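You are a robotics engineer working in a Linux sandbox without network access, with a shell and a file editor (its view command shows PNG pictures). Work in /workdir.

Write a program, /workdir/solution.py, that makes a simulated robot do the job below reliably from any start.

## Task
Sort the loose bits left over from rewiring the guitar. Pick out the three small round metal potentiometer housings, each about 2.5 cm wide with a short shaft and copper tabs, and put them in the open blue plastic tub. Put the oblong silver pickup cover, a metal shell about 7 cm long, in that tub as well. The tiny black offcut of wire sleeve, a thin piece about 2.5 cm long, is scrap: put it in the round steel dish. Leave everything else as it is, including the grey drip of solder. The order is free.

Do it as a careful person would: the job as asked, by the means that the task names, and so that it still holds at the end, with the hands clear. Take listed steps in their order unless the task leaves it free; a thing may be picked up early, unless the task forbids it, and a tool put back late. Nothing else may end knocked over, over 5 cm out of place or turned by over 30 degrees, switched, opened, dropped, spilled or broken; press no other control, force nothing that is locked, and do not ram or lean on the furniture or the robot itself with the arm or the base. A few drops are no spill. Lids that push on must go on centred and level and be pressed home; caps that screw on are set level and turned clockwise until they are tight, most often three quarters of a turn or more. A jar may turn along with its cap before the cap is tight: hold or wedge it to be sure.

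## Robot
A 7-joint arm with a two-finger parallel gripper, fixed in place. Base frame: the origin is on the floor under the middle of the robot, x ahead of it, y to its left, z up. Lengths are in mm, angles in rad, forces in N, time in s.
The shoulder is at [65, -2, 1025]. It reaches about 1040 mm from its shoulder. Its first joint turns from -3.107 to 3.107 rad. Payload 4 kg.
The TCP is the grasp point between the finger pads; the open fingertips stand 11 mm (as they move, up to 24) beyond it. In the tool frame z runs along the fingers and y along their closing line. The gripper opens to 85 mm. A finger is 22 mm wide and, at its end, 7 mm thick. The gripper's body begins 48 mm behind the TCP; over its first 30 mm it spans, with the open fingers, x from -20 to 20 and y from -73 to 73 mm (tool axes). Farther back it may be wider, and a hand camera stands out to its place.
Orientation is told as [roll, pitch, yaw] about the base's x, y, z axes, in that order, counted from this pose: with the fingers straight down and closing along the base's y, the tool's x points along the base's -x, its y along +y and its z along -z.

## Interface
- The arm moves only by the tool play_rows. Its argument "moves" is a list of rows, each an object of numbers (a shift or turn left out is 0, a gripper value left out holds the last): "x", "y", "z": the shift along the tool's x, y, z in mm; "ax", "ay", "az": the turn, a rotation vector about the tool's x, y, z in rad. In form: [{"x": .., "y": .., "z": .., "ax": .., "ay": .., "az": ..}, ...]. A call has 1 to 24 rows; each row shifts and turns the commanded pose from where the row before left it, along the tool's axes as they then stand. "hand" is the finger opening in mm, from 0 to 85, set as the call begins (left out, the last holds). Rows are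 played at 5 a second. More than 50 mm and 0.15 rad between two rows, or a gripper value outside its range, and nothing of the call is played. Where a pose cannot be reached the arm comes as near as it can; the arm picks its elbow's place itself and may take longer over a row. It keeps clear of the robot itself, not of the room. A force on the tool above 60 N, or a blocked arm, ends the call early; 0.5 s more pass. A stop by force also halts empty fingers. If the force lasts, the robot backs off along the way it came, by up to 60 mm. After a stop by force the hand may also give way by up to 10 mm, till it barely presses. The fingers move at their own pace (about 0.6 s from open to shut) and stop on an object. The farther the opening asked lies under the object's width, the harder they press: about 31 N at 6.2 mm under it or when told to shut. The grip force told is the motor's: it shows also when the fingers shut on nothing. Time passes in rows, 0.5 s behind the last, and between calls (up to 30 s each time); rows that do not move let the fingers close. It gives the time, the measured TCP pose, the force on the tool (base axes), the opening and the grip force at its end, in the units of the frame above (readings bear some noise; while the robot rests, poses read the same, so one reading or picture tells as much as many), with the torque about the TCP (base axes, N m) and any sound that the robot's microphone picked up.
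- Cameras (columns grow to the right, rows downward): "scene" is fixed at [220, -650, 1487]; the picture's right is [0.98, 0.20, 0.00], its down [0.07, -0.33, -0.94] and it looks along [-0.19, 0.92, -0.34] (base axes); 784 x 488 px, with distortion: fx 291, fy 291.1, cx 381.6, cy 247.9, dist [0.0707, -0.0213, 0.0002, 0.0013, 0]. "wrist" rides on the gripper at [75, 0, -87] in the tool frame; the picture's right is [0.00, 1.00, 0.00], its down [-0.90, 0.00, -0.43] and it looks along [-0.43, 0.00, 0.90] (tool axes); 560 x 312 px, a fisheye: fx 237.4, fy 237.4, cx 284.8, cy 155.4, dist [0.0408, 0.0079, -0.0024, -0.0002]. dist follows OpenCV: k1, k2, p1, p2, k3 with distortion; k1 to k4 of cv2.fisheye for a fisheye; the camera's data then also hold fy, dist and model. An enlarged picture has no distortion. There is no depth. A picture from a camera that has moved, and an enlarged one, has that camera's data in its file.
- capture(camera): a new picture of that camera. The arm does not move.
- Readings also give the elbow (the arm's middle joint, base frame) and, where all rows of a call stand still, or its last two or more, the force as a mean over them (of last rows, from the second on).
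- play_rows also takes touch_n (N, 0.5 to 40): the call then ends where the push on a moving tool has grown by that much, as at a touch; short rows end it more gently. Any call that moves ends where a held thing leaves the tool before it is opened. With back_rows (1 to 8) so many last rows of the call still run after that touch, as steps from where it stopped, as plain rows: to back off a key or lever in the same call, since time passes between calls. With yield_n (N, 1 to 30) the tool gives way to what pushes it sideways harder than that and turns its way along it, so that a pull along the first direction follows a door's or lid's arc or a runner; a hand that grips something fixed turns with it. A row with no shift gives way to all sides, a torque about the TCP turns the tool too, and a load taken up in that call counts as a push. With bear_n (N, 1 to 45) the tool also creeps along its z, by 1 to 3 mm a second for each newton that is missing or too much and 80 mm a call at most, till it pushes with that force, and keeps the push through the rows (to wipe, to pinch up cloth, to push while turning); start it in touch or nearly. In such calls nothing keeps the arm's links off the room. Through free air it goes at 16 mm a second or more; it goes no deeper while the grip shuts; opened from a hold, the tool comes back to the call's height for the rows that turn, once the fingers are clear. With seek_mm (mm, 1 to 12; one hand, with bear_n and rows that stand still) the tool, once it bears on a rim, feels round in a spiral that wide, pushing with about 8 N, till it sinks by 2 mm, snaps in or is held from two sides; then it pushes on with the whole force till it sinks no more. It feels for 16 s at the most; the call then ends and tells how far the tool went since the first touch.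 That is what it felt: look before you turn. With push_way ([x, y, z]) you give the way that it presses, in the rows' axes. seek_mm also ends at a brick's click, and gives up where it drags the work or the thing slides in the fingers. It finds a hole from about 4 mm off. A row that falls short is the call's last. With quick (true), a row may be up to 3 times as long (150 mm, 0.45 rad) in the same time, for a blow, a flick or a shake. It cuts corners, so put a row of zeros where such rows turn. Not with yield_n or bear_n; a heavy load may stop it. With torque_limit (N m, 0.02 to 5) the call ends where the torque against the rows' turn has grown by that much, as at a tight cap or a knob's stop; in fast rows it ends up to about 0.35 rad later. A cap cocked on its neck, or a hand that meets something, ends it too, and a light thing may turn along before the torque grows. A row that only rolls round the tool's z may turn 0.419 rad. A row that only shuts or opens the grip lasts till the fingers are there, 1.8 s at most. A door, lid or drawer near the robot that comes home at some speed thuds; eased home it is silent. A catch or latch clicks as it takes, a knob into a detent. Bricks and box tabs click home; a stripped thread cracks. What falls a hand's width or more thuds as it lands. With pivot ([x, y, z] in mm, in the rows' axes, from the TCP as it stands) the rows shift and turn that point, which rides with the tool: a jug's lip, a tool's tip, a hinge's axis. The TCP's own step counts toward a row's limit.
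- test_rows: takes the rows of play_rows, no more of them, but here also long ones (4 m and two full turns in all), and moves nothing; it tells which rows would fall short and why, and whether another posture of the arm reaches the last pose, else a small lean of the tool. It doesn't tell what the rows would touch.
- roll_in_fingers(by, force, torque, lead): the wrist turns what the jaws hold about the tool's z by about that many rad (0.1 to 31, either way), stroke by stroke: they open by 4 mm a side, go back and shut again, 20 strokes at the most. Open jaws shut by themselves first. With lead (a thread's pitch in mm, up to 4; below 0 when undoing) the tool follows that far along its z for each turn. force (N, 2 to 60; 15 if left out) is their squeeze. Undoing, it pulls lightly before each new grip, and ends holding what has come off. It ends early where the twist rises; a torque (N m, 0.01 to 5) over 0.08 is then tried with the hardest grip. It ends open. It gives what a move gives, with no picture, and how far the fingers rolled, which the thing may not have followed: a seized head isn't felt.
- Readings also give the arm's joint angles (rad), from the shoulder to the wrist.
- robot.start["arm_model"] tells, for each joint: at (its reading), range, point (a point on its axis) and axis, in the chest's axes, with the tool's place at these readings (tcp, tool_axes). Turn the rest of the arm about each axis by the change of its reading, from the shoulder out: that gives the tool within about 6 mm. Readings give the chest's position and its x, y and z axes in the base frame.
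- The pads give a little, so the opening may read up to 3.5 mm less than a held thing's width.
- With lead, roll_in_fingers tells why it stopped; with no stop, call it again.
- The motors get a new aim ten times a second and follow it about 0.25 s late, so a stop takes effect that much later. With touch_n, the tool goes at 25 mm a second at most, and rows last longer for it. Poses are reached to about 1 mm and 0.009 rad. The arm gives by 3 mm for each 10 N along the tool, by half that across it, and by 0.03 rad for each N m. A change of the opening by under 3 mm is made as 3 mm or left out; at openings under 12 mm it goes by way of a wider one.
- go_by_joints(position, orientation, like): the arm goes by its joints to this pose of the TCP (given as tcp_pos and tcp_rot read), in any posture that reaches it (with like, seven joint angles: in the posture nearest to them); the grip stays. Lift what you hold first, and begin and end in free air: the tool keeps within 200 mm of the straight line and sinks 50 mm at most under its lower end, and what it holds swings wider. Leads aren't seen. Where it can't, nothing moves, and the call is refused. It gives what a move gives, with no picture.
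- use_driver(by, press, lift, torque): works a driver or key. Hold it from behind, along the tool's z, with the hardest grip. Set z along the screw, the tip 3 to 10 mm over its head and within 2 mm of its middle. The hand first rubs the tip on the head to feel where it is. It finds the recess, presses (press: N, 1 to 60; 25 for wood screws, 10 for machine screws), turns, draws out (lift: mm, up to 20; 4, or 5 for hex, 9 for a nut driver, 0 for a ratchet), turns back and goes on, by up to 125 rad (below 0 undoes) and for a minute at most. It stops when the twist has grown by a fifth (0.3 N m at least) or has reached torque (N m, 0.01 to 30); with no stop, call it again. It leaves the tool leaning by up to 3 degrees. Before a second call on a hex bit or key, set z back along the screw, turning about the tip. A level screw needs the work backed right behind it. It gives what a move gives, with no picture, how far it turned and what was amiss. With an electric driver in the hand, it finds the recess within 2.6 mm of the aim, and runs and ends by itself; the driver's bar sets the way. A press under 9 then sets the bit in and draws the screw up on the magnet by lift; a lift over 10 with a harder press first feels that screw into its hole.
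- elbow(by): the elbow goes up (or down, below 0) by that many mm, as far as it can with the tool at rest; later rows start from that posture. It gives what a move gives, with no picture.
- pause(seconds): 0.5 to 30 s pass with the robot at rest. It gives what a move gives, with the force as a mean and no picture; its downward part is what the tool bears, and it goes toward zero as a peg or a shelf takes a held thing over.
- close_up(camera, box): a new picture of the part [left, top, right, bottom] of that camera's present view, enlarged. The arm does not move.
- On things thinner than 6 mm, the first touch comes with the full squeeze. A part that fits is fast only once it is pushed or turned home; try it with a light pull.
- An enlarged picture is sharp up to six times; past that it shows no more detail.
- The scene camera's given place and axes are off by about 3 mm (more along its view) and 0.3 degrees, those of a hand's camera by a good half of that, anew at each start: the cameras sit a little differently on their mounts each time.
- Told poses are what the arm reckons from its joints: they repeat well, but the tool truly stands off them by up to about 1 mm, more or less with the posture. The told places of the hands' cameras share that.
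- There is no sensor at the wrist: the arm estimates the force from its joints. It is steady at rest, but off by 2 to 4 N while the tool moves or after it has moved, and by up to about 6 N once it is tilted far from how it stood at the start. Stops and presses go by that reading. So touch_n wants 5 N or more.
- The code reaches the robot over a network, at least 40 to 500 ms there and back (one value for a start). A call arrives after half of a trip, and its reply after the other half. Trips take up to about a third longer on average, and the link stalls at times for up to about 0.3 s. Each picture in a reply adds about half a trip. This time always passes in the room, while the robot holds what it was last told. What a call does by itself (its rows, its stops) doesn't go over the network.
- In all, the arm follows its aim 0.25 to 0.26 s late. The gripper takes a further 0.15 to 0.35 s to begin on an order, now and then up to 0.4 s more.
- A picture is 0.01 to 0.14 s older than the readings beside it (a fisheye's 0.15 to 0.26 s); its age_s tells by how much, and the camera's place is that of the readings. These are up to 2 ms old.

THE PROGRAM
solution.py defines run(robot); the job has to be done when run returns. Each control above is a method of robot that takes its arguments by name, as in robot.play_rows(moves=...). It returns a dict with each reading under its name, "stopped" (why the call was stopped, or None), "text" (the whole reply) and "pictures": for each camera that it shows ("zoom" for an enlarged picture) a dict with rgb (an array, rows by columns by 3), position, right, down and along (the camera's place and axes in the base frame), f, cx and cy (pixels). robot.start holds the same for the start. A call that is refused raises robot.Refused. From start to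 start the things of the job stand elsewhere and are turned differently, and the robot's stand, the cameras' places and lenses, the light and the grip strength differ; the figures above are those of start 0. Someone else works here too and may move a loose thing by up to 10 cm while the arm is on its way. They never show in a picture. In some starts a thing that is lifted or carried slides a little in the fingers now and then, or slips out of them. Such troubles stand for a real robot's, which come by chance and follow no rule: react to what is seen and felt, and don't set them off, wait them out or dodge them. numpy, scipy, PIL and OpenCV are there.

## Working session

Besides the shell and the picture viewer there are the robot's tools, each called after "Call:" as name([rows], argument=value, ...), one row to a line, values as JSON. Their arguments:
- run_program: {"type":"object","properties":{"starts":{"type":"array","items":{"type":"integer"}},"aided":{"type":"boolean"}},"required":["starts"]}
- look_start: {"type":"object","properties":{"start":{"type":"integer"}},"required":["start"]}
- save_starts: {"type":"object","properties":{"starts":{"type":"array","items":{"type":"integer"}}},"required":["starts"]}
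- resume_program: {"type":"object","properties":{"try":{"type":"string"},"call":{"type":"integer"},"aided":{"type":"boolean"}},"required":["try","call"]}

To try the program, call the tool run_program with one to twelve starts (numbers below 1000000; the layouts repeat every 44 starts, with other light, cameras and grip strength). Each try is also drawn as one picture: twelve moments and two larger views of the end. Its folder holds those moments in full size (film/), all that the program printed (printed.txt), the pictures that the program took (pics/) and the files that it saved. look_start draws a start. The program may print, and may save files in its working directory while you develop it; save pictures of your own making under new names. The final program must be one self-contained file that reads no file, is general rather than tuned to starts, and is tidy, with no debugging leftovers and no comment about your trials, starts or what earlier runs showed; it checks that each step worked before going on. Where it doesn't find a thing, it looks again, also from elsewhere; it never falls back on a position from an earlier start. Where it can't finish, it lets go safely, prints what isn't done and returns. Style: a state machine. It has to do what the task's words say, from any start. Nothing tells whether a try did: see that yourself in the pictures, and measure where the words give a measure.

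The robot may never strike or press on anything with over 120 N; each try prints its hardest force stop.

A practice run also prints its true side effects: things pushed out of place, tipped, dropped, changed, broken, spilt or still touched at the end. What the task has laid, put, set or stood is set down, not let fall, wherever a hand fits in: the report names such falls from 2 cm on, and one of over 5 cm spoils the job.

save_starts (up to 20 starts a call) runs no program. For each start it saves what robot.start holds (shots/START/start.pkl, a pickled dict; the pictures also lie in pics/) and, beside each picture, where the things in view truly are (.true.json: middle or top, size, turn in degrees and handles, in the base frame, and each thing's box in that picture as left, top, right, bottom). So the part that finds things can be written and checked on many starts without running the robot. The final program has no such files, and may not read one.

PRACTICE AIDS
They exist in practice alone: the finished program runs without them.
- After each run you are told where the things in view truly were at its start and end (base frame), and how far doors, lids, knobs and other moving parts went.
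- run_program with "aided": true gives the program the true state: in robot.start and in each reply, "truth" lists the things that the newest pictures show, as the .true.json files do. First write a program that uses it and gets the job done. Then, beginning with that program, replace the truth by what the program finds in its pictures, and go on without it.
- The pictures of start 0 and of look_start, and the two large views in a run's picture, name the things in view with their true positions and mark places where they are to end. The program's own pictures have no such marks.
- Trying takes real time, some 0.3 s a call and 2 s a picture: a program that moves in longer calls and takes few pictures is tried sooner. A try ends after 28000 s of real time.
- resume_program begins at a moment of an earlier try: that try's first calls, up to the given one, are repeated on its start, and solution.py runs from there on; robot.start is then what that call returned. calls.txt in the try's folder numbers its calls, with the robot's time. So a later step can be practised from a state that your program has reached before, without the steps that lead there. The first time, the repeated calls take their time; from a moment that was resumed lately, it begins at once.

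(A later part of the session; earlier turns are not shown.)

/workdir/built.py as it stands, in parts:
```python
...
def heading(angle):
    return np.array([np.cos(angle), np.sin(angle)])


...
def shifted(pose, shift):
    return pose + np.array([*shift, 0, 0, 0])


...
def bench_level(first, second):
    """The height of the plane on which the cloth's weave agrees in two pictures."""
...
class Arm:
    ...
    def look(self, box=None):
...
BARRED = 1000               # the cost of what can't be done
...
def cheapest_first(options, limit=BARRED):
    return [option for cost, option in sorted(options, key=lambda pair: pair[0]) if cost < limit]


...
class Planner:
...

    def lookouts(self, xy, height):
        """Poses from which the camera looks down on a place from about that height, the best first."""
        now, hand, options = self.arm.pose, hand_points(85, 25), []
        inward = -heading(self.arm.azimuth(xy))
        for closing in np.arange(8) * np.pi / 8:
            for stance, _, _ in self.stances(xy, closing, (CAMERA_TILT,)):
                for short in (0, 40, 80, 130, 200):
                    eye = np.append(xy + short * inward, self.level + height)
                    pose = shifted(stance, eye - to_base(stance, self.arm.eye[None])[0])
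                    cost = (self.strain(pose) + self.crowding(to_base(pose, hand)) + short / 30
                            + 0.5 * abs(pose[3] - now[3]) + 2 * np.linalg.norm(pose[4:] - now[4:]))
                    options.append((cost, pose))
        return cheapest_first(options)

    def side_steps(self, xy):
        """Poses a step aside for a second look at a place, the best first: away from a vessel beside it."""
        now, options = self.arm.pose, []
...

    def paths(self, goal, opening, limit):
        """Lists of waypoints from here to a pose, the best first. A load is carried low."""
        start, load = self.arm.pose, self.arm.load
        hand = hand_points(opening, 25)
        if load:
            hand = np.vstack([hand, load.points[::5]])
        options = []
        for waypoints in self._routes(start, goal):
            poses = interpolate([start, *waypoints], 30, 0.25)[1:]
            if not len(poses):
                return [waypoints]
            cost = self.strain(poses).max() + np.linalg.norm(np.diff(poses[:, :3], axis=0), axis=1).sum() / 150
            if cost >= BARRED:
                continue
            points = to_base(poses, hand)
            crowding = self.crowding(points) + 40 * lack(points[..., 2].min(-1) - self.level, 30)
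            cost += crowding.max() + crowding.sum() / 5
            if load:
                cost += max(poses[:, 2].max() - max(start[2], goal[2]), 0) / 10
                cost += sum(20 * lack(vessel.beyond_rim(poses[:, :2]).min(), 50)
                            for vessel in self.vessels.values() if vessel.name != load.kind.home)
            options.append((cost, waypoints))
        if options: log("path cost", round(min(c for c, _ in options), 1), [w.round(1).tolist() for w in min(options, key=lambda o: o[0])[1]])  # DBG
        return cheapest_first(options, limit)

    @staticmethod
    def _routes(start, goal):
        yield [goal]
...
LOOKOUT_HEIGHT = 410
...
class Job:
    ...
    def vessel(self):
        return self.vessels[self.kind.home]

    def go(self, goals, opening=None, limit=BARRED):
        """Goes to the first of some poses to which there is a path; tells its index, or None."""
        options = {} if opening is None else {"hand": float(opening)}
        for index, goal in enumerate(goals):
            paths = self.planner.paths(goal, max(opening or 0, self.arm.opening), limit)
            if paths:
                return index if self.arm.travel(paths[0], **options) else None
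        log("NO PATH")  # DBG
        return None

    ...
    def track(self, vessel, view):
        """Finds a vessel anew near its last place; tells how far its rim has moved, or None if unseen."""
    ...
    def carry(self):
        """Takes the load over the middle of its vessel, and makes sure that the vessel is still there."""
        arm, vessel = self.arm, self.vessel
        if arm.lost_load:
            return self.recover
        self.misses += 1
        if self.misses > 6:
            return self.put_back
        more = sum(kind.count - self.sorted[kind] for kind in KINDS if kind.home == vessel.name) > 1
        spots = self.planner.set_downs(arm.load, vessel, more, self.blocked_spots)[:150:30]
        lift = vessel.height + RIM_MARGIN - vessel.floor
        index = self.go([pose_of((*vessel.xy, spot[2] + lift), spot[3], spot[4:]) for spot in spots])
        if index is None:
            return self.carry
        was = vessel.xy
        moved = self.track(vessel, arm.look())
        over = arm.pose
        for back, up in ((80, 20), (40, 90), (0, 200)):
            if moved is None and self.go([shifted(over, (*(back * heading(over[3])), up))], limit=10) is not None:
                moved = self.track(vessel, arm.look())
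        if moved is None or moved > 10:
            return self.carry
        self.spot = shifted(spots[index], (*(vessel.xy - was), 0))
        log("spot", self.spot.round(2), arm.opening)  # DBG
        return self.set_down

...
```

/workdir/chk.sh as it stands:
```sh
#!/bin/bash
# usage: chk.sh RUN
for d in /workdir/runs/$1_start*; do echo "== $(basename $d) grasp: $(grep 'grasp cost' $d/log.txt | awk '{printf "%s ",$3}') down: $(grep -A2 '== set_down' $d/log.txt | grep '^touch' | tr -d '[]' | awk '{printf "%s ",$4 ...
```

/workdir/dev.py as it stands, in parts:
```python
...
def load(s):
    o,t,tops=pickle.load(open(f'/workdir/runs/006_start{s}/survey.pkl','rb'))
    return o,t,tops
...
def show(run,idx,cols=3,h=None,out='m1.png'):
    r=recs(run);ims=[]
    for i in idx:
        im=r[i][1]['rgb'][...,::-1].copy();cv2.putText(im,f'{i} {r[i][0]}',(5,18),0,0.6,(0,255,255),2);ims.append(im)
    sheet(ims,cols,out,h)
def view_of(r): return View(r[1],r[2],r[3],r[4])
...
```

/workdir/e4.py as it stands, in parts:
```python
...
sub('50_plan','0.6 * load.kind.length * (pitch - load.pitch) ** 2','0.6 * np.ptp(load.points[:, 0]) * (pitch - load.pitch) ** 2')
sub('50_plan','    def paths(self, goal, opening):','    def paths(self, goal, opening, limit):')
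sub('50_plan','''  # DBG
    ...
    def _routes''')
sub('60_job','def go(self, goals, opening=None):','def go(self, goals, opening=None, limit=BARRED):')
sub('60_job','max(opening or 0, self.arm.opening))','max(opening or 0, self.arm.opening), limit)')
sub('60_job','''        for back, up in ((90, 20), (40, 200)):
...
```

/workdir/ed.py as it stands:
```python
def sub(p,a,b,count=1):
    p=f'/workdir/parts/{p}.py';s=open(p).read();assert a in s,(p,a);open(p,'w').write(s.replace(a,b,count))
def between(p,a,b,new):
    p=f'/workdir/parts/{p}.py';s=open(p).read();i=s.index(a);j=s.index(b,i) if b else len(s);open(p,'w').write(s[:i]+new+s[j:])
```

```bash
cd /workdir && ./chk.sh 015 150; grep -v -E '^elbow' runs/015_start30/log.txt | head -120 | cut -c1-200
```

```text
== 015_start28 grasp: 11.6 1.1 0.3 1.5 0.3  down: -1.63 -2.83 31.82 -2.48 -0.13 -10.42 -0.22 
FAILED (fake move) carry [ 40. -86.]
FAILED (fake move) carry [21. 83.]
FAILED (fake move) set_down [ 46. -63.]
FAILED SET-DOWN 31.822897742095165
FAILED (fake move) carry [13. 80.]
FAILED (fake move) set_down [-54.  63.]
FAILED SET-DOWN -10.422913305207544
contents [([-33.0, 20.0], 529), ([-33.0, -24.0], 527), ([-5.0, -1.0], 516), ([33.0, 2.0], 1805)] [1, 3, 1]
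== 015_start30 grasp: 20.5 12.8 0.3 3.2 0.3 2.6  down: -0.38 -1.41 35.83 -1.17 -0.22 0.48 
FAILED (fake move) set_down [-30.  82.]
STOP None [303.1  715.4  857.8   -0.26  -0.43   0.3 ] [  0.93 -10.22  -0.78   0.     0.01  -0.  ] [-0.1, -0.4, 0.1] [1.038, 1.45, -1.482, 0.028, 0.956
FAILED SET-DOWN None
== put_back 184.1 42
== put_back 315.9 69
FAILED (fake move) carry [30. 19.]
FAILED (fake move) carry [-29. -50.]
FAILED (fake move) set_down [85. 21.]
FAILED SET-DOWN 35.82739612434273
FAILED (fake move) set_down [27. 24.]
FAILED SET-DOWN -0.22190733364891457
contents [([-37.0, 2.0], 1036), ([34.0, -23.0], 503)] [0, 3, 1]
== 015_start31 grasp: 6.6 5.2 0.3 0.3 4.9 11.9  down: -4.01 0.09 -1.14 -0.22 -1.79 27.18 -0.32 
FAILED (fake move) carry [74.  1.]
NO PATH
NO PATH
NO PATH
NO PATH
NO PATH
NO PATH
NO PATH
NO PATH
NO PATH
NO PATH
NO PATH
NO PATH
NO PATH
NO PATH
NO PATH
NO PATH
NO PATH
NO PATH
== put_back 106.6 27
FAILED (fake move) set_down [ -7. -89.]
FAILED SET-DOWN -4.014402998851779
FAILED (fake move) carry [63. 20.]
FAILED (fake move) carry [ 31. -78.]
FAILED (fake move) carry [87. 33.]
FAILED (fake move) set_down [ 16. -85.]
FAILED SET-DOWN 27.17546223071838
contents [([-23.0, 4.0], 2444), ([33.0, 19.0], 514), ([34.0, -15.0], 512)] [1, 3, 1]
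== 015_start32 grasp: 10.0 22.2 0.3 1.0 0.3 0.3  down: -4.12 -0.29 36.57 -2.03 -3.57 -0.47 24.65 -0.25 
FAILED PICK
FAILED (fake move) set_down [ 24. -67.]
FAILED SET-DOWN 22.2782418574169
FAILED (fake move) carry [ 21. -38.]
FAILED (fake move) set_down [24. 37.]
FAILED SET-DOWN 36.57010211587226
FAILED (fake move) set_down [87. 49.]
FAILED SET-DOWN -3.5665098145491356
FAILED (fake move) set_down [62.  2.]
FAILED SET-DOWN 24.64993959804474
contents [([-35.0, 22.0], 526), ([-35.0, -18.0], 512), ([-7.0, -2.0], 511), ([31.0, -1.0], 1846)] [1, 3, 1]
== prepare 0.0 0
== survey 11.2 0
tub 0.6 [326. 620.] 1.57 760.4000000000001
dish 0.38 [348. 353.] 0.0 760.4000000000001
seen pickup [([726.0, 348.9], [0.1, 0.3], 1)]
seen potent [([679.3, 251.8], [0.0, 0.0, 0.1, 0.3], 1), ([642.6, 360.6], [0.0, 0.0, 0.1], 0), ([456.8, 364.0], [0.0, 0.0], 4), ([639.9, -171.3], [0.2], 0)]
seen sleeve [([779.7, 249.2], [0.2, 0.4, 0.4, 0.5, 0.5], 0)]
== choose 45.2 18
== inspect 45.2 18
path cost 2.3 [[714.5, 320.1, 1058.9, -2.0, 0.2, 0.4]]
path cost 0.4 [[657.8, 376.1, 1059.0, -2.0, 0.2, 0.4]]
seen pickup [([724.6, 348.2], [0.2, 0.2], -4)]
== approach 63.4 20
grasp cost 20.5 5500
path cost 4.1 [[593.6, 370.7, 1059.4, -2.8, 0.4, 0.1], [669.8, 365.6, 833.0, -3.6, 0.7, -0.2]]
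grasp [724.6 348.2] [712.2  352.16 785.59  -3.55   0.72  -0.23] 0.75 49.8
near [([727.1, 347.6], 0.0)]
== pick 79.9 21
touch [ 0.82  0.67 -1.59 -0.    0.   -0.01] [0.0, -0.9, 1.5] stopped in row 15: the force on the tool changed b
shut 30.0 26.2 [0.1, -0.6, 1.3] [-0.3  0.2  2.1 -0.  -0.   0. ]
== carry 92.6 21
set-down cost 20.4
path cost 11.0 [[578.9, 409.6, 858.6, -3.6, 0.7, -0.2], [326.2, 620.1, 858.6, -0.3, -0.4, 0.3]]
track tub (0.29, array([326., 618.]), 1.57)
spot [331.97 643.96 804.58  -0.26  -0.44   0.3 ] 29.3
== set_down 117.9 22
FAILED (fake move) set_down [-30.  82.]
STOP None [303.1  715.4  857.8   -0.26  -0.43   0.3 ] [  0.93 -10.22  -0.78   0.     0.01  -0.  ] [-0.1, -0.4, 0.1] [1.038, 1.45, -1.482, 0.028, 0.956, 1.621, 1.77]
FAILED SET-DOWN None
== carry 125.7 22
set-down cost 23.6
path cost 1.0 [[299.9, 627.6, 859.0, -0.9, -0.2, 0.4], [296.4, 699.8, 857.3, -1.6, -0.0, 0.5]]
track tub None
path cost 0.4 [[296.5, 619.3, 877.2, -1.6, -0.0, 0.5]]
track tub None
path cost 0.4 [[296.5, 659.3, 947.2, -1.6, -0.0, 0.5]]
track tub None
path cost 0.8 [[296.4, 699.3, 1057.2, -1.6, -0.0, 0.5]]
track tub None
== carry 142.9 26
set-down cost 23.2
path cost 1.1 [[296.4, 699.8, 857.3, -1.6, -0.0, 0.5]]
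track tub None
path cost 0.4 [[295.7, 620.4, 877.3, -1.6, -0.0, 0.5]]
track tub None
path cost 0.4 [[295.7, 660.4, 947.3, -1.6, -0.0, 0.5]]
track tub None
path cost 0.8 [[295.6, 700.4, 1057.3, -1.6, -0.0, 0.5]]
track tub None
== carry 153.4 30
set-down cost 23.2
path cost 1.1 [[296.4, 699.8, 857.3, -1.6, -0.0, 0.5]]
track tub None
path cost 0.4 [[295.5, 619.9, 878.4, -1.6, 0.0, 0.5]]
track tub None
path cost 0.4 [[295.7, 659.9, 948.4, -1.6, 0.0, 0.5]]
track tub None
path cost 0.9 [[295.9, 699.9, 1058.4, -1.6, 0.0, 0.5]]
track tub None
== carry 163.8 34
set-down cost 23.2
path cost 1.1 [[296.4, 699.8, 857.3, -1.6, -0.0, 0.5]]
track tub None
path cost 0.4 [[296.2, 619.4, 876.5, -1.6, -0.0, 0.5]]
track tub None
path cost 0.4 [[296.0, 659.4, 946.5, -1.6, -0.0, 0.5]]
track tub None
path cost 0.7 [[295.9, 699.4, 1056.5, -1.6, -0.0, 0.5]]
track tub None
== carry 173.9 38
set-down cost 23.2
path cost 1.1 [[296.4, 699.8, 857.3, -1.6, -0.0, 0.5]]
track tub None
path cost 0.4 [[297.0, 619.1, 877.7, -1.6, 0.0, 0.5]]
track tub None
path cost 0.4 [[297.2, 659.1, 947.7, -1.6, 0.0, 0.5]]
track tub None
path cost 0.8 [[297.4, 699.1, 1057.7, -1.6, 0.0, 0.5]]
track tub None
== carry 184.1 42
== put_back 184.1 42
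path cost 15.6 [[435.9, 445.2, 1056.9, -2.6, 0.4, 0.1], [714.4, 351.8, 832.7, -3.6, 0.7, -0.2]]
touch [ 0.6  1.   2.7 -0.   0.  -0. ] [-0.2, -0.7, 0.8] stopped in row 9: the force on the tool changed by
== choose 207.1 42
== inspect 207.1 42
path cost 17.5 [[558.8, 351.8, 1057.4, -3.1, 0.4, -0.0], [683.4, 351.4, 1057.4, -3.1, 0.4, -0.0]]
path cost 0.4 [[683.3, 272.3, 1056.6, -3.1, 0.4, -0.0]]
seen pickup [([728.5, 348.7], [0.0, 0.2], 5)]
== approach 214.3 44
grasp cost 12.8 5500
path cost 2.3 [[606.9, 314.4, 1057.2, -3.1, 0.4, 0.0], [670.7, 356.5, 824.7, -3.4, 0.9, -0.1]]
grasp [728.5 348.7] [720.26 349.33 783.23  -3.38   0.87  -0.13] 0.875 45.9
near [([728.9, 348.1], 0.0)]
== pick 224.7 45
touch [ 0.42  0.55  0.17 -0.    0.   -0.  ] [0.2, -1.7, 0.6] stopped in row 9: the force on the tool changed by
shut 29.3 25.7 [0.4, -0.6, 1.6] [-0.4 -0.3  3.1 -0.   0.  -0. ]
== carry 236.1 45
set-down cost 23.8
path cost 4.6 [[565.1, 445.8, 855.0, -3.4, 0.9, -0.1], [296.4, 699.8, 855.0, -1.6, -0.0, 0.6]]
track tub None
path cost 0.4 [[296.8, 619.9, 874.7, -1.6, 0.0, 0.6]]
track tub None
path cost 0.4 [[296.8, 659.9, 944.7, -1.6, 0.0, 0.6]]
track tub None
path cost 0.6 [[296.8, 699.9, 1054.7, -1.6, 0.0, 0.6]]
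track tub None
== carry 260.0 49
set-down cost 23.2
path cost 1.2 [[296.4, 699.8, 855.0, -1.6, -0.0, 0.6]]
track tub None
path cost 0.4 [[297.3, 620.9, 874.3, -1.6, 0.0, 0.6]]
track tub None
path cost 0.4 [[297.2, 660.9, 944.3, -1.6, 0.0, 0.6]]
track tub None
path cost 0.6 [[297.1, 700.9, 1054.3, -1.6, 0.0, 0.6]]
track tub None
== carry 271.2 53
set-down cost 23.2
path cost 1.2 [[296.4, 699.8, 855.0, -1.6, -0.0, 0.6]]
track tub None
```

```bash
cd /workdir && python3 -c "
from dev import *
show('015_start30',[21,22,23,24,25],3)
show('015_start31',[21,22,23],3,out='m2.png')
"; grep -v -E '^elbow' runs/015_start31/log.txt | sed -n 18,40p | cut -c1-200
```

```text
== pick 76.4 21
touch [ 0.13 -0.62 -0.02  0.   -0.    0.  ] [-0.8, 0.0, -0.1] stopped in row 15: the force on the tool changed b
shut 29.2 30.6 [-0.1, 0.1, -1.2] [ 0.4  0.3  2.1 -0.  -0.  -0. ]
== carry 88.5 21
FAILED (fake move) carry [74.  1.]
set-down cost 16.4
path cost 12.6 [[490.8, 390.3, 852.4, -3.2, 0.7, -0.1], [402.5, 573.8, 852.4, -3.4, 0.5, -0.1]]
track tub None
path cost 36.8 [[325.0, 593.8, 873.1, -3.4, 0.5, -0.1]]
NO PATH
path cost 28.5 [[363.8, 584.1, 943.1, -3.4, 0.5, -0.1]]
NO PATH
NO PATH
== carry 96.9 22
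set-down cost 16.5
path cost 9.5 [[402.5, 573.8, 852.4, -3.4, 0.5, -0.1]]
track tub None
path cost 36.6 [[325.1, 593.5, 872.9, -3.4, 0.5, -0.1]]
NO PATH
path cost 28.2 [[363.9, 583.8, 942.9, -3.4, 0.5, -0.1]]
NO PATH
NO PATH
== carry 98.9 23
```

View /workdir/m1.png

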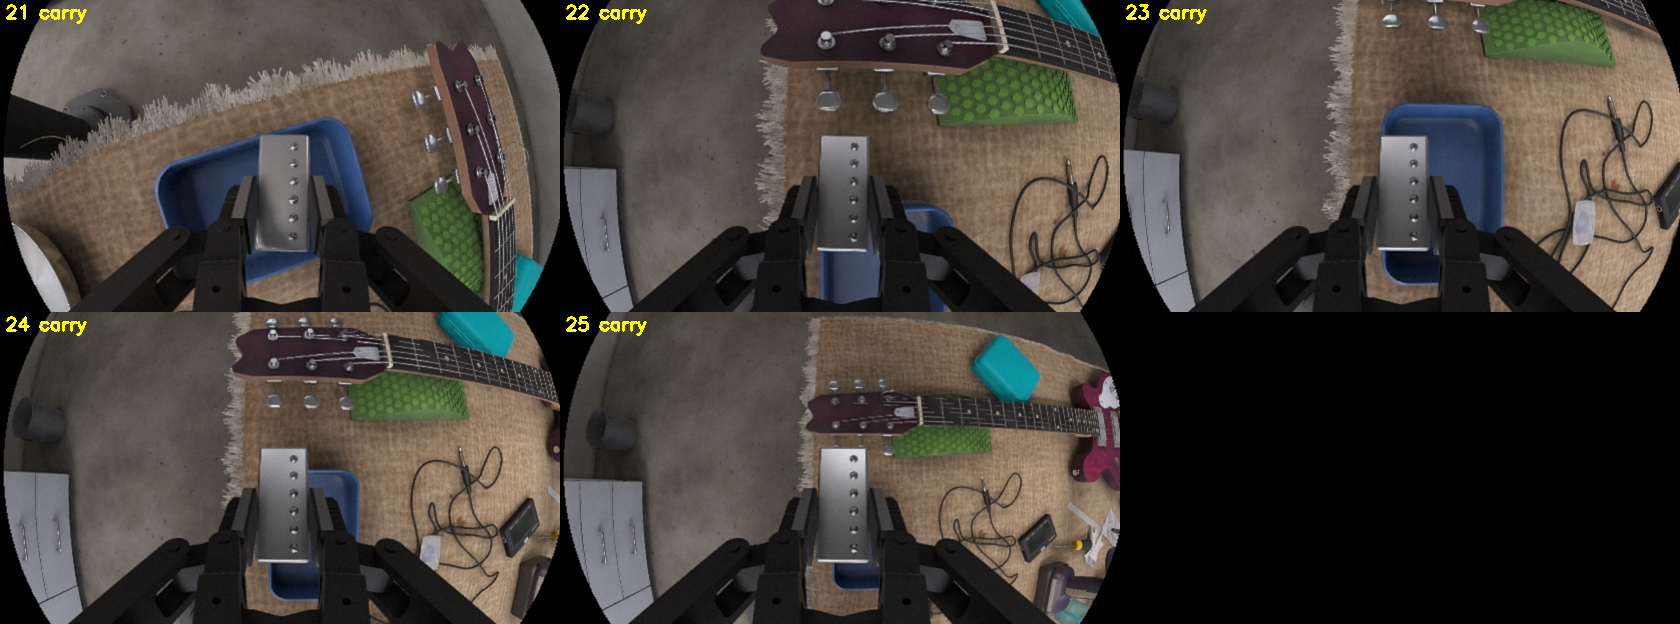

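View /workdir/m2.png

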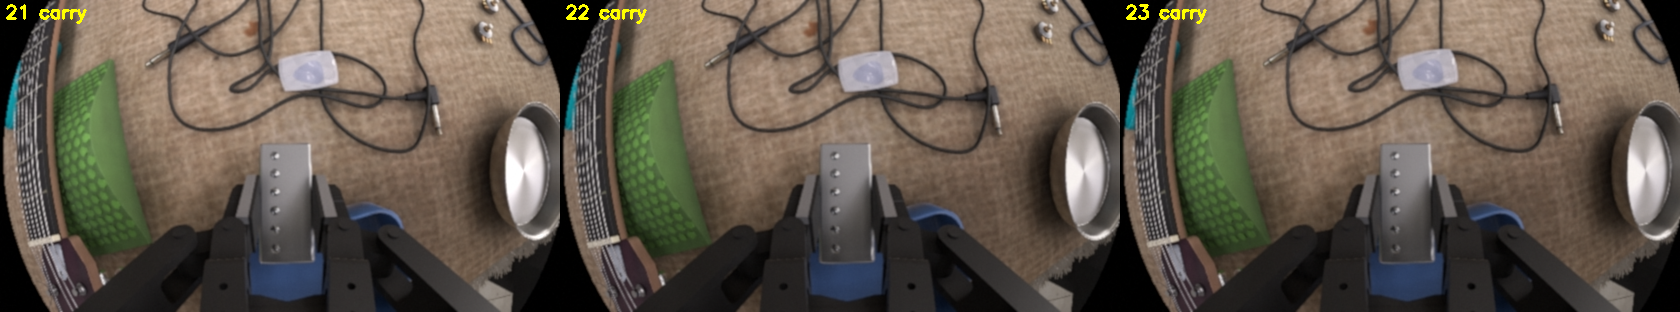

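```bash
cd /workdir && grep -c 'track .* None' runs/01[2-4]_*/log.txt | grep -v ':0'; python3 - <<'E'
from ed import *
sub('50_plan','''    def lookouts(self, xy, height):
        """Poses from which the camera looks down on a place from about that height, the best first."""''',
'''    def lookouts(self, xy, height, ahead=0):
        """Poses from which the camera looks down on a place that lies about so far below and ahead, the best first."""''')
sub('50_plan','''eye = np.append(xy + short * inward, self.level + height)''','''eye = np.append(xy + short * inward + ahead * heading(stance[3]), self.level + height)''')
sub('50_plan','''    def paths(self, goal, opening, limit):''','''    def paths(self, goal, opening):''')
sub('50_plan','''        return cheapest_first(options, limit)

    @staticmethod
    def _routes''','''        return cheapest_first(options)

    @staticmethod
    def _routes''')
sub('60_job','''    def go(self, goals, opening=None, limit=BARRED):''','''    def go(self, goals, opening=None):''')
sub('60_job','''max(opening or 0, self.arm.opening), limit)''','''max(opening or 0, self.arm.opening))''')
between('60_job','''        was = vessel.xy
''','''        self.spot = shifted(spots''','''        was, over = vessel.xy, arm.pose
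        moved = self.track(vessel, arm.look())
        for height, ahead in ((330, 110), (LOOKOUT_HEIGHT, 190), (LOOKOUT_HEIGHT, 30)):
            if moved is None:       # it has gone, or the hand hides it
                self.go(self.planner.lookouts(vessel.xy, height, ahead)[:10])
                moved = self.track(vessel, arm.look())
        if moved is None or moved > 10 or self.go([over]) is None:
            return self.carry
''')
E
cp fake.txt parts/95_fake.py; python3 -c "import dev" && cp built.py solution.py && rm parts/95_fake.py; sed -n '/def carry/,/def set_down/p' parts/60_job.py
```

```text
runs/013_start11/log.txt:6
runs/014_start26/log.txt:1
    def carry(self):
        """Takes the load over the middle of its vessel, and makes sure that the vessel is still there."""
        arm, vessel = self.arm, self.vessel
        if arm.lost_load:
            return self.recover
        self.misses += 1
        if self.misses > 6:
            return self.put_back
        more = sum(kind.count - self.sorted[kind] for kind in KINDS if kind.home == vessel.name) > 1
        spots = self.planner.set_downs(arm.load, vessel, more, self.blocked_spots)[:150:30]
        lift = vessel.height + RIM_MARGIN - vessel.floor
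        index = self.go([pose_of((*vessel.xy, spot[2] + lift), spot[3], spot[4:]) for spot in spots])
        if index is None:
            return self.carry
        was, over = vessel.xy, arm.pose
        moved = self.track(vessel, arm.look())
        for height, ahead in ((330, 110), (LOOKOUT_HEIGHT, 190), (LOOKOUT_HEIGHT, 30)):
            if moved is None:       # it has gone, or the hand hides it
                self.go(self.planner.lookouts(vessel.xy, height, ahead)[:10])
                moved = self.track(vessel, arm.look())
        if moved is None or moved > 10 or self.go([over]) is None:
            return self.carry
        self.spot = shifted(spots[index], (*(vessel.xy - was), 0))
        log("spot", self.spot.round(2), arm.opening)  # DBG
        return self.set_down

    def set_down(self):
```

Call:
run_program(starts=[30,31,33,70])

```text
start 30: the program ran to its end; ended at 464 s after 290 calls; force stops 0; side effects: none; picture: runs/016_start30/film.png
truly, at the start (base frame, mm): spare pot middle [681.0, 252.0, 770.0], turned -110.0 degrees; parts tub middle [330.0, 620.0, 782.0], turned -90.0 degrees; spare pot middle [645.0, 360.0, 770.0], turned -174.0 degrees; spare pot middle [459.0, 363.0, 770.0], turned -87.0 degrees; pickup cover middle [728.0, 348.0, 767.0], turned 139.0 degrees; steel parts dish middle [350.0, 350.0, 781.0], turned 180.0 degrees; dry tip sponge middle [464.0, 111.0, 811.0], turned 169.0 degrees; extension socket middle [368.0, 165.0, 783.0], turned -10.0 degrees; soldering iron plug middle [360.0, 120.0, 783.0], turned -10.0 degrees; soldering iron middle [447.0, 22.0, 835.0], turned -11.0 degrees; soldering stand middle [449.0, 36.0, 804.0], turned 169.0 degrees; soldering iron cord middle [497.0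, 48.0, 767.0]; angled jack plug middle [443.0, 476.0, 766.0], turned 85.0 degrees; extension lead middle [195.0, 355.0, 1494.0]; marker pen cap middle [284.0, 19.0, 767.0], turned -172.0 degrees; drill chuck middle [768.0, 417.0, 958.0], turned to 0.0 degrees (shut 0.0, open 360.0)
truly, at the end (base frame, mm): spare pot middle [353.0, 588.0, 774.0], turned -74.0 degrees; parts tub middle [330.0, 620.0, 782.0], turned -90.0 degrees; spare pot middle [311.0, 586.0, 774.0], turned -71.0 degrees; spare pot middle [328.0, 615.0, 774.0], turned 17.0 degrees; pickup cover middle [331.0, 656.0, 771.0], turned -18.0 degrees; sleeve offcut middle [347.0, 367.0, 776.0], turned -90.0 degrees; steel parts dish middle [350.0, 350.0, 781.0], turned 180.0 degrees; soldering iron middle [447.0, 22.0, 835.0], turned -11.0 degrees; dry tip sponge middle [464.0, 111.0, 811.0], turned 169.0 degrees; soldering stand middle [449.0, 36.0, 804.0], turned 169.0 degrees; soldering iron plug middle [360.0, 120.0, 783.0], turned -10.0 degrees; extension socket middle [368.0, 165.0, 783.0], turned -10.0 degrees; soldering iron cord middle [497.0, 48.0, 767.0]; marker pen cap middle [284.0, 19.0, 767.0], turned -172.0 degrees; marker pen middle [290.0, -27.0, 766.0], turned -172.0 degrees; wiring jig middle [640.0, -160.0, 777.0], turned 180.0 degrees
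truly, parts that move: drill chuck turns from 0 (shut) to 360 (open) degrees: 0 at the start, 0 to 0 on the way, 0 at the end; soldering iron switch slides from 0 (shut) to 8 (open) mm: 0 at the start, 0 to 0 on the way, 0 at the end; drill clutch ring turns from 0 (shut) to 180 (open) degrees: 0 at the start, 0 to 0 on the way, 0 at the end; drill trigger slides from 0 (shut) to 7 (open) mm: -0 at the start, -0 to -0 on the way, -0 at the end; drill battery release latch turns from 0 (shut) to 12 (open) degrees: -0 at the start, -0 to -0 on the way, -0 at the end; drill direction switch slides from -4 (shut) to 4 (open) mm: -4 at the start, -4 to -4 on the way, -4 at the end; sixth string tuning peg turns from 0 (shut) to 360 (open) degrees: 0 at the start, 0 to 0 on the way, 0 at the end; fifth string tuning peg turns from 0 (shut) to 360 (open) degrees: 0 at the start, 0 to 0 on the way, 0 at the end
Done: the pots and the cover are in the tub, the offcut is in the dish.

start 31: the program ran to its end; ended at 475 s after 325 calls; force stops 0; side effects: none; picture: runs/016_start31/film.png
truly, at the start (base frame, mm): spare pot middle [565.0, 248.0, 770.0], turned 175.0 degrees; parts tub middle [330.0, 570.0, 782.0], turned -90.0 degrees; spare pot middle [525.0, 292.0, 770.0], turned -106.0 degrees; spare pot middle [690.0, 305.0, 770.0], turned 128.0 degrees; pickup cover middle [751.0, 205.0, 767.0], turned -12.0 degrees; steel parts dish middle [350.0, 300.0, 781.0], turned 180.0 degrees; angled jack plug middle [443.0, 426.0, 766.0], turned 85.0 degrees; extension socket middle [368.0, 115.0, 783.0], turned -10.0 degrees; soldering iron plug middle [360.0, 70.0, 783.0], turned -10.0 degrees; small pick bag middle [503.0, 528.0, 769.0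], turned 175.0 degrees; dry tip sponge middle [464.0, 61.0, 811.0], turned 169.0 degrees; guitar lead middle [547.0, 533.0, 764.0]
truly, at the end (base frame, mm): spare pot middle [351.0, 603.0, 774.0], turned 91.0 degrees; parts tub middle [330.0, 570.0, 782.0], turned -90.0 degrees; spare pot middle [305.0, 604.0, 774.0], turned 91.0 degrees; spare pot middle [329.0, 573.0, 774.0], turned -179.0 degrees; pickup cover middle [326.0, 541.0, 771.0], turned 179.0 degrees; sleeve offcut middle [331.0, 318.0, 776.0], turned -45.0 degrees; steel parts dish middle [350.0, 300.0, 781.0], turned 180.0 degrees; dry tip sponge middle [464.0, 61.0, 811.0], turned 169.0 degrees; soldering iron middle [447.0, -28.0, 835.0], turned -11.0 degrees; extension socket middle [368.0, 115.0, 783.0], turned -10.0 degrees; soldering iron plug middle [360.0, 70.0, 783.0], turned -10.0 degrees; soldering stand middle [449.0, -14.0, 804.0], turned 169.0 degrees; soldering iron cord middle [497.0, -2.0, 767.0]; marker pen cap middle [284.0, -31.0, 767.0], turned -172.0 degrees; marker pen middle [290.0, -77.0, 766.0], turned -172.0 degrees; drill chuck middle [768.0, 367.0, 958.0], turned to 0.0 degrees (shut 0.0, open 360.0)
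truly, parts that move: drill chuck turns from 0 (shut) to 360 (open) degrees: 0 at the start, 0 to 0 on the way, 0 at the end; drill clutch ring turns from 0 (shut) to 180 (open) degrees: 0 at the start, 0 to 0 on the way, 0 at the end; drill trigger slides from 0 (shut) to 7 (open) mm: -0 at the start, -0 to -0 on the way, -0 at the end; drill battery release latch turns from 0 (shut) to 12 (open) degrees: -0 at the start, -0 to -0 on the way, -0 at the end; drill direction switch slides from -4 (shut) to 4 (open) mm: -4 at the start, -4 to -4 on the way, -4 at the end; sixth string tuning peg turns from 0 (shut) to 360 (open) degrees: 0 at the start, 0 to 0 on the way, 0 at the end; tuner power key slides from 0 (shut) to 2 (open) mm: -0 at the start, -0 to -0 on the way, -0 at the end; fifth string tuning peg turns from 0 (shut) to 360 (open) degrees: 0 at the start, 0 to 0 on the way, 0 at the end
Done: the pots and the cover are in the tub, the offcut is in the dish.

start 33: the program ran to its end; ended at 520 s after 341 calls; force stops 0; side effects: none; picture: runs/016_start33/film.png
truly, at the start (base frame, mm): spare pot middle [706.0, 366.0, 770.0], turned 44.0 degrees; parts tub middle [330.0, 620.0, 782.0], turned -90.0 degrees; spare pot middle [457.0, 298.0, 770.0], turned 15.0 degrees; spare pot middle [769.0, 313.0, 770.0], turned 21.0 degrees; pickup cover middle [686.0, 216.0, 767.0], turned 70.0 degrees; steel parts dish middle [350.0, 350.0, 781.0], turned 180.0 degrees; dry tip sponge middle [464.0, 111.0, 811.0], turned 169.0 degrees; extension socket middle [368.0, 165.0, 783.0], turned -10.0 degrees; soldering iron plug middle [360.0, 120.0, 783.0], turned -10.0 degrees; soldering iron middle [447.0, 22.0, 835.0], turned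 -11.0 degrees; soldering stand middle [449.0, 36.0, 804.0], turned 169.0 degrees; soldering iron cord middle [497.0, 48.0, 767.0]; angled jack plug middle [443.0, 476.0, 766.0], turned 85.0 degrees; drill chuck middle [768.0, 417.0, 958.0], turned to 0.0 degrees (shut 0.0, open 360.0); marker pen cap middle [284.0, 19.0, 767.0], turned -172.0 degrees; drill clutch ring middle [768.0, 449.0, 958.0], turned to 0.0 degrees (shut 0.0, open 180.0)
truly, at the end (base frame, mm): spare pot middle [355.0, 649.0, 774.0], turned -153.0 degrees; parts tub middle [330.0, 619.0, 782.0], turned -90.0 degrees; spare pot middle [326.0, 624.0, 774.0], turned 1.0 degrees; spare pot middle [315.0, 653.0, 774.0], turned 99.0 degrees; pickup cover middle [331.0, 590.0, 771.0], turned -180.0 degrees; sleeve offcut middle [325.0, 374.0, 776.0], turned -45.0 degrees; steel parts dish middle [344.0, 355.0, 781.0], turned -174.0 degrees; soldering iron middle [447.0, 22.0, 835.0], turned -11.0 degrees; dry tip sponge middle [464.0, 111.0, 811.0], turned 169.0 degrees; soldering stand middle [449.0, 36.0, 804.0], turned 169.0 degrees; soldering iron plug middle [360.0, 120.0, 783.0], turned -10.0 degrees; extension socket middle [368.0, 165.0, 783.0], turned -10.0 degrees; soldering iron cord middle [497.0, 48.0, 767.0]; marker pen cap middle [284.0, 19.0, 767.0], turned -172.0 degrees; marker pen middle [290.0, -27.0, 766.0], turned -172.0 degrees; wiring jig middle [640.0, -160.0, 777.0], turned 180.0 degrees
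truly, parts that move: drill chuck turns from 0 (shut) to 360 (open) degrees: 0 at the start, 0 to 0 on the way, 0 at the end; drill clutch ring turns from 0 (shut) to 180 (open) degrees: 0 at the start, 0 to 0 on the way, 0 at the end; soldering iron switch slides from 0 (shut) to 8 (open) mm: 0 at the start, 0 to 0 on the way, 0 at the end; drill trigger slides from 0 (shut) to 7 (open) mm: -0 at the start, -0 to -0 on the way, -0 at the end; drill battery release latch turns from 0 (shut) to 12 (open) degrees: -0 at the start, -0 to -0 on the way, -0 at the end; drill direction switch slides from -4 (shut) to 4 (open) mm: -4 at the start, -4 to -4 on the way, -4 at the end; sixth string tuning peg turns from 0 (shut) to 360 (open) degrees: 0 at the start, 0 to 0 on the way, 0 at the end; fifth string tuning peg turns from 0 (shut) to 360 (open) degrees: 0 at the start, 0 to 0 on the way, 0 at the end
Done: the pots and the cover are in the tub, the offcut is in the dish.

start 70: the program ran to its end; ended at 497 s after 281 calls; force stops 0; side effects: none; picture: runs/016_start70/film.png
truly, at the start (base frame, mm): spare pot middle [545.0, 240.0, 770.0], turned 16.0 degrees; parts tub middle [380.0, 570.0, 782.0], turned -90.0 degrees; spare pot middle [503.0, 300.0, 770.0], turned 89.0 degrees; spare pot middle [803.0, 266.0, 770.0], turned 39.0 degrees; pickup cover middle [621.0, 252.0, 767.0], turned 163.0 degrees; steel parts dish middle [400.0, 300.0, 781.0], turned 180.0 degrees; extension socket middle [418.0, 115.0, 783.0], turned -10.0 degrees; extension lead middle [245.0, 305.0, 1494.0]; soldering iron plug middle [410.0, 70.0, 783.0], turned -10.0 degrees; angled jack plug middle [493.0, 426.0, 766.0], turned 85.0 degrees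; dry tip sponge middle [514.0, 61.0, 811.0], turned 169.0 degrees
truly, at the end (base frame, mm): spare pot middle [380.0, 577.0, 774.0], turned -16.0 degrees; parts tub middle [380.0, 570.0, 782.0], turned -90.0 degrees; spare pot middle [358.0, 605.0, 774.0], turned 90.0 degrees; spare pot middle [402.0, 609.0, 774.0], turned 146.0 degrees; pickup cover middle [381.0, 539.0, 771.0], turned -180.0 degrees; sleeve offcut middle [392.0, 318.0, 776.0], turned -59.0 degrees; steel parts dish middle [400.0, 300.0, 781.0], turned 180.0 degrees; dry tip sponge middle [514.0, 61.0, 811.0], turned 169.0 degrees; soldering iron middle [497.0, -28.0, 835.0], turned -11.0 degrees; extension socket middle [418.0, 115.0, 783.0], turned -10.0 degrees; soldering iron plug middle [410.0, 70.0, 783.0], turned -10.0 degrees; soldering stand middle [499.0, -14.0, 804.0], turned 169.0 degrees; soldering iron cord middle [547.0, -2.0, 767.0]; marker pen cap middle [334.0, -31.0, 767.0], turned -172.0 degrees; marker pen middle [340.0, -77.0, 766.0], turned -172.0 degrees; angled jack plug middle [493.0, 426.0, 766.0], turned 85.0 degrees
truly, parts that move: drill chuck turns from 0 (shut) to 360 (open) degrees: 0 at the start, 0 to 0 on the way, 0 at the end; soldering iron switch slides from 0 (shut) to 8 (open) mm: 0 at the start, 0 to 0 on the way, 0 at the end; drill clutch ring turns from 0 (shut) to 180 (open) degrees: 0 at the start, 0 to 0 on the way, 0 at the end; drill trigger slides from 0 (shut) to 7 (open) mm: -0 at the start, -0 to -0 on the way, -0 at the end; drill battery release latch turns from 0 (shut) to 12 (open) degrees: -0 at the start, -0 to -0 on the way, -0 at the end; drill direction switch slides from -4 (shut) to 4 (open) mm: -4 at the start, -4 to -4 on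 the way, -4 at the end; sixth string tuning peg turns from 0 (shut) to 360 (open) degrees: 0 at the start, 0 to 0 on the way, 0 at the end; fifth string tuning peg turns from 0 (shut) to 360 (open) degrees: 0 at the start, 0 to 0 on the way, 0 at the end
Done: the pots and the cover are in the tub, the offcut is in the dish.
```

```bash
cd /workdir && ./chk.sh 016 150; grep -c 'track .* None' runs/016_*/log.txt
```

```text
== 016_start30 grasp: 18.1 8.9 0.3 3.2 0.3 2.6  down: 0.6 -0.23 -1.85 3.59 0.28 
STOP stopped in row 5: the held thing left the tool; the commande [687.7  360.3  818.2   -3.55   0.83  -0.27] [-0.34 -0.43 -0.83 -0.   -0.    0.  ] [0
SLIP [687.7 360.3 818.2  -3.5   0.8  -0.3]
FAILED (fake move) carry [31. 18.]
FAILED (fake move) carry [61. 38.]
FAILED (fake move) carry [-24.  74.]
FAILED (fake move) carry [ 0. 94.]
FAILED (fake move) carry [63.  7.]
contents [([-37.0, 23.0], 529), ([-34.0, -20.0], 512), ([-8.0, 2.0], 507), ([35.0, -1.0], 1798)] [1, 3, 1]
== 016_start31 grasp: 6.7 0.3 0.3 4.8 0.5 12.8  down: 0.12 39.83 -0.87 -0.87 -0.09 -0.2 
FAILED (fake move) carry [74.  1.]
FAILED (fake move) set_down [ -7. -89.]
FAILED SET-DOWN 39.82577342761283
FAILED (fake move) carry [63. 20.]
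FAILED PICK
FAILED (fake move) carry [ 31. -78.]
FAILED (fake move) carry [87. 33.]
contents [([-30.0, 5.0], 1896), ([6.0, 1.0], 524), ([33.0, -24.0], 513), ([35.0, 22.0], 505)] [1, 3, 1]
== 016_start33 grasp: 0.3 6.5 10.4 0.5 10.6 6.2 9.5  down: 1.62 -0.67 -0.31 40.6 -0.2 7.17 1.37 
FAILED (fake move) carry [76. 64.]
FAILED (fake move) carry [67. -6.]
FAILED (fake move) carry [39. 29.]
FAILED (fake move) set_down [41.  8.]
FAILED SET-DOWN 40.60474907969183
STOP stopped in row 5: the held thing left the tool; the commande [844.7  273.4  820.7   -2.08   0.37   0.65] [-0.36  0.02 -0.43  0.    0.   -0.  ] [3
SLIP [844.7 273.4 820.7  -2.1   0.4   0.6]
FAILED PICK
FAILED (fake move) set_down [-51. -11.]
FAILED SET-DOWN 7.168817053807288
contents [([-23.0, 0.0], 2394), ([33.0, -24.0], 500), ([34.0, 12.0], 503)] [1, 3, 1]
== 016_start70 grasp: 0.3 0.3 7.9 0.6 11.1  down: -0.67 -0.57 -5.34 -1.64 13.67 -0.13 -0.4 
FAILED (fake move) carry [ 1. 63.]
FAILED (fake move) carry [47. -3.]
FAILED (fake move) set_down [ 77. -12.]
FAILED SET-DOWN -5.338375123510332
FAILED (fake move) set_down [ 12. -36.]
FAILED SET-DOWN 13.670271808165467
FAILED (fake move) carry [-16. -69.]
contents [([-33.0, -0.0], 1864), ([3.0, 1.0], 516), ([34.0, 19.0], 500), ([41.0, -24.0], 505)] [1, 3, 1]
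runs/016_start30/log.txt:4
runs/016_start31/log.txt:4
runs/016_start33/log.txt:3
runs/016_start70/log.txt:1
```

```bash
cd /workdir && grep -v -E '^elbow|^path' runs/016_start33/log.txt | grep -B12 -A22 'SLIP' | cut -c1-200; echo; grep -v -E '^elbow|^path' runs/016_start31/log.txt | grep -B9 -A10 'FAILED PICK' | cut -c1-200; echo;  grep -v -E '^elbow|^path' runs/015_start32/log.txt | grep -B9 -A10 'FAILED PICK' | cut -c1-200
```

```text
== inspect 329.0 53
seen sleeve [([861.0, 300.2], [0.2, 0.3], 8)]
== approach 338.4 55
grasp cost 10.6 1276
grasp [861.  300.2] [856.93 292.95 784.8   -2.08   0.37   0.65] 0.75 25.8
near [([860.2, 300.6], 0.2)]
== pick 345.7 56
touch [-0.62  0.02  0.1  -0.    0.    0.01] [1.5, -2.1, 2.2] stopped in row 10: the force on the tool changed b
shut 4.4 36.5 [1.6, -1.4, 1.5] [ 0.7  0.7  0.6 -0.   0.  -0. ]
STOP stopped in row 5: the held thing left the tool; the commande [844.7  273.4  820.7   -2.08   0.37   0.65] [-0.36  0.02 -0.43  0.    0.   -0.  ] [3.4, -1.3, 1.4] [-0.147, 1.487, -1.349, 0.705, 0.89
== carry 357.0 56
== recover 357.0 56
SLIP [844.7 273.4 820.7  -2.1   0.4   0.6]
== inspect 357.0 56
seen sleeve [([853.1, 289.8], [0.2, 0.3], -5)]
== approach 367.1 58
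grasp cost 6.2 924
grasp [853.1 289.8] [848.81 282.33 785.18  -2.09   0.37   0.65] 0.75 17
near [([853.1, 289.1], 0.25)]
== pick 374.5 59
touch [ 0.06 -0.07 -0.08  0.    0.01  0.  ] [1.5, -2.7, 3.6] stopped in row 8: the force on the tool changed by
shut 0.0 32.1 [2.0, -3.2, 1.9] [ 0.1  0.2 -0.1 -0.  -0.   0. ]
FAILED PICK
== choose 387.4 59
== inspect 387.4 59
seen sleeve [([791.4, 327.0], [0.3, 0.3], 1)]
== approach 396.6 61
grasp cost 9.5 1276
grasp [791.4 327. ] [787.64 316.44 783.82  -1.91   0.29   0.82] 0.875 21.4
near [([791.9, 326.7], 0.25)]
== pick 406.0 62
touch [-0.05 -0.39 -0.02 -0.   -0.   -0.  ] [1.2, -3.2, 2.2] stopped in row 11: the force on the tool changed b
shut 4.4 35.7 [3.1, -3.2, 1.3] [-0.6  0.6 -0.  -0.  -0.  -0. ]
== carry 417.6 62
set-down cost 1.3

== inspect 261.3 45
seen potent [([688.0, 306.5], [0.1, 0.1], -2)]
== approach 272.0 47
grasp cost 4.8 1474
grasp [688.  306.5] [680.65 303.55 784.23  -2.76   0.7    0.28] 0.75 36.5
near [([689.9, 304.2], 0.06)]
== pick 282.1 48
touch [-0.97 -0.48 -0.23  0.    0.    0.  ] [-0.2, 0.4, 0.2] stopped in row 11: the force on the tool changed b
shut 0.0 23.2 [-0.5, -1.3, -1.4] [ 0.9  0.1  1.2 -0.  -0.  -0. ]
FAILED PICK
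== choose 295.5 48
== inspect 295.5 48
seen potent [([622.6, 280.3], [0.2], 0)]
== approach 302.9 50
grasp cost 0.5 242
grasp [622.6 280.3] [620.05 278.46 784.91  -2.5    0.2    0.15] 0.25 36.5
near [([621.9, 280.4], 0.05)]
== pick 307.1 51
touch [ 0.12  0.18 -0.11  0.    0.   -0.  ] [0.5, 0.0, 1.5] stopped in row 9: the force on the tool changed by
shut 23.9 30.8 [1.5, 0.6, -0.2] [-0.4 -0.1  1.1  0.   0.   0. ]

== inspect 46.9 18
seen pickup [([711.8, 183.8], [0.1, 0.3], 1)]
== approach 66.4 20
grasp cost 10.0 5060
grasp [711.8 183.8] [705.21 187.41 784.63  -3.82   0.64  -0.41] 0.75 45.9
near [([709.9, 182.5], 0.0)]
== pick 85.8 21
touch [-0.55  0.58  0.77 -0.    0.01 -0.  ] [-1.9, -1.1, 2.9] stopped in row 15: the force on the tool changed b
shut 0.0 34.4 [-0.6, -1.9, -0.3] [ 0.1 -0.6  2.6  0.  -0.  -0. ]
FAILED PICK
== choose 100.5 21
== inspect 100.5 21
seen pickup [([800.8, 170.5], [0.0, 0.0], -2)]
== approach 107.6 23
grasp cost 22.2 5500
grasp [800.8 170.5] [797.96 169.2  786.54  -3.76   0.19   0.06] 0.125 45.9
near [([800.7, 169.7], 0.02)]
== pick 117.1 24
touch [ 0.2  -0.21  0.36  0.   -0.   -0.  ] [0.1, -1.2, 0.9] stopped in row 15: the force on the tool changed b
shut 29.6 42.8 [1.2, -0.5, 2.8] [ 0.2  0.5  3.3 -0.   0.   0. ]
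```

```bash
cd /workdir && python3 - <<'E'
from dev import *
import os
for d in sorted(glob.glob('runs/01[3-6]_*')):
    r=pickle.load(open(d+'/records.pkl','rb'))
    z=[view_of(r[i]) for i in (2,5,8,11,14,17)]
    print(os.path.basename(d),[tuple(np.round(bench_level(a,b),2).tolist()) for a,b in pairwise(z)])
E
```

```text
013_start10 [(754.6, 0.82), (756.5, 0.94), (757.0, 0.7), (755.4, 0.85), (763.1, 0.74)]
013_start11 [(756.7, 0.89), (755.2, 0.92), (755.9, 0.78), (755.2, 0.9), (756.1, 0.85)]
013_start13 [(757.5, 0.82), (760.4, 0.95), (758.9, 0.88), (759.1, 0.94), (760.1, 0.81)]
013_start14 [(758.3, 0.88), (758.2, 0.92), (759.6, 0.78), (757.6, 0.92), (763.4, 0.82)]
013_start17 [(763.0, 0.9), (764.6, 0.96), (765.2, 0.82), (764.7, 0.85), (766.4, 0.76)]
013_start18 [(760.6, 0.86), (762.0, 0.95), (761.3, 0.75), (761.7, 0.83), (761.7, 0.82)]
013_start4 [(759.9, 0.88), (758.2, 0.91), (758.0, 0.83), (759.7, 0.89), (756.0, 0.89)]
013_start6 [(756.5, 0.91), (757.2, 0.96), (755.1, 0.77), (757.9, 0.83), (752.8, 0.47)]
013_start7 [(761.0, 0.83), (759.2, 0.91), (759.6, 0.76), (760.7, 0.87), (760.4, 0.82)]
013_start9 [(757.0, 0.9), (757.3, 0.96), (755.6, 0.76), (757.5, 0.91), (753.4, 0.72)]
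014_start10 [(754.5, 0.83), (756.5, 0.92), (757.4, 0.69), (754.7, 0.8), (762.5, 0.78)]
014_start11 [(756.3, 0.9), (755.4, 0.93), (755.8, 0.79), (755.6, 0.92), (756.8, 0.83)]
014_start14 [(758.7, 0.9), (757.8, 0.92), (759.4, 0.78), (757.6, 0.89), (763.9, 0.86)]
014_start20 [(757.9, 0.88), (761.5, 0.95), (761.0, 0.84), (759.7, 0.93), (765.2, 0.4)]
014_start21 [(759.0, 0.89), (759.9, 0.96), (758.7, 0.8), (758.6, 0.9), (756.6, 0.86)]
014_start22 [(758.8, 0.87), (756.2, 0.91), (757.3, 0.9), (758.1, 0.92), (759.2, 0.75)]
014_start25 [(760.6, 0.87), (764.5, 0.91), (763.2, 0.62), (763.4, 0.87), (764.9, 0.39)]
014_start26 [(760.8, 0.85), (760.1, 0.95), (760.3, 0.9), (759.3, 0.9), (760.3, 0.76)]
014_start27 [(757.7, 0.9), (760.8, 0.94), (760.3, 0.76), (758.7, 0.9), (761.7, 0.63)]
014_start7 [(761.0, 0.87), (760.6, 0.94), (758.9, 0.77), (760.5, 0.91), (760.6, 0.71)]
015_start28 [(760.3, 0.89), (760.4, 0.97), (759.0, 0.78), (761.2, 0.92), (756.5, 0.88)]
015_start30 [(759.9, 0.9), (761.4, 0.96), (760.4, 0.81), (760.4, 0.93), (761.2, 0.69)]
015_start31 [(759.5, 0.91), (760.3, 0.96), (759.9, 0.79), (760.9, 0.91), (757.4, 0.8)]
015_start32 [(759.5, 0.9), (759.0, 0.96), (759.1, 0.74), (758.9, 0.87), (757.2, 0.74)]
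016_start30 [(760.4, 0.9), (761.3, 0.97), (760.3, 0.79), (760.1, 0.93), (761.3, 0.69)]
016_start31 [(759.5, 0.9), (760.4, 0.97), (756.1, 0.79), (761.7, 0.85), (756.0, 0.77)]
016_start33 [(760.9, 0.9), (760.5, 0.95), (762.2, 0.73), (760.7, 0.9), (762.7, 0.74)]
016_start70 [(761.9, 0.87), (760.6, 0.97), (760.1, 0.93), (761.2, 0.93), (757.5, 0.73)]
```

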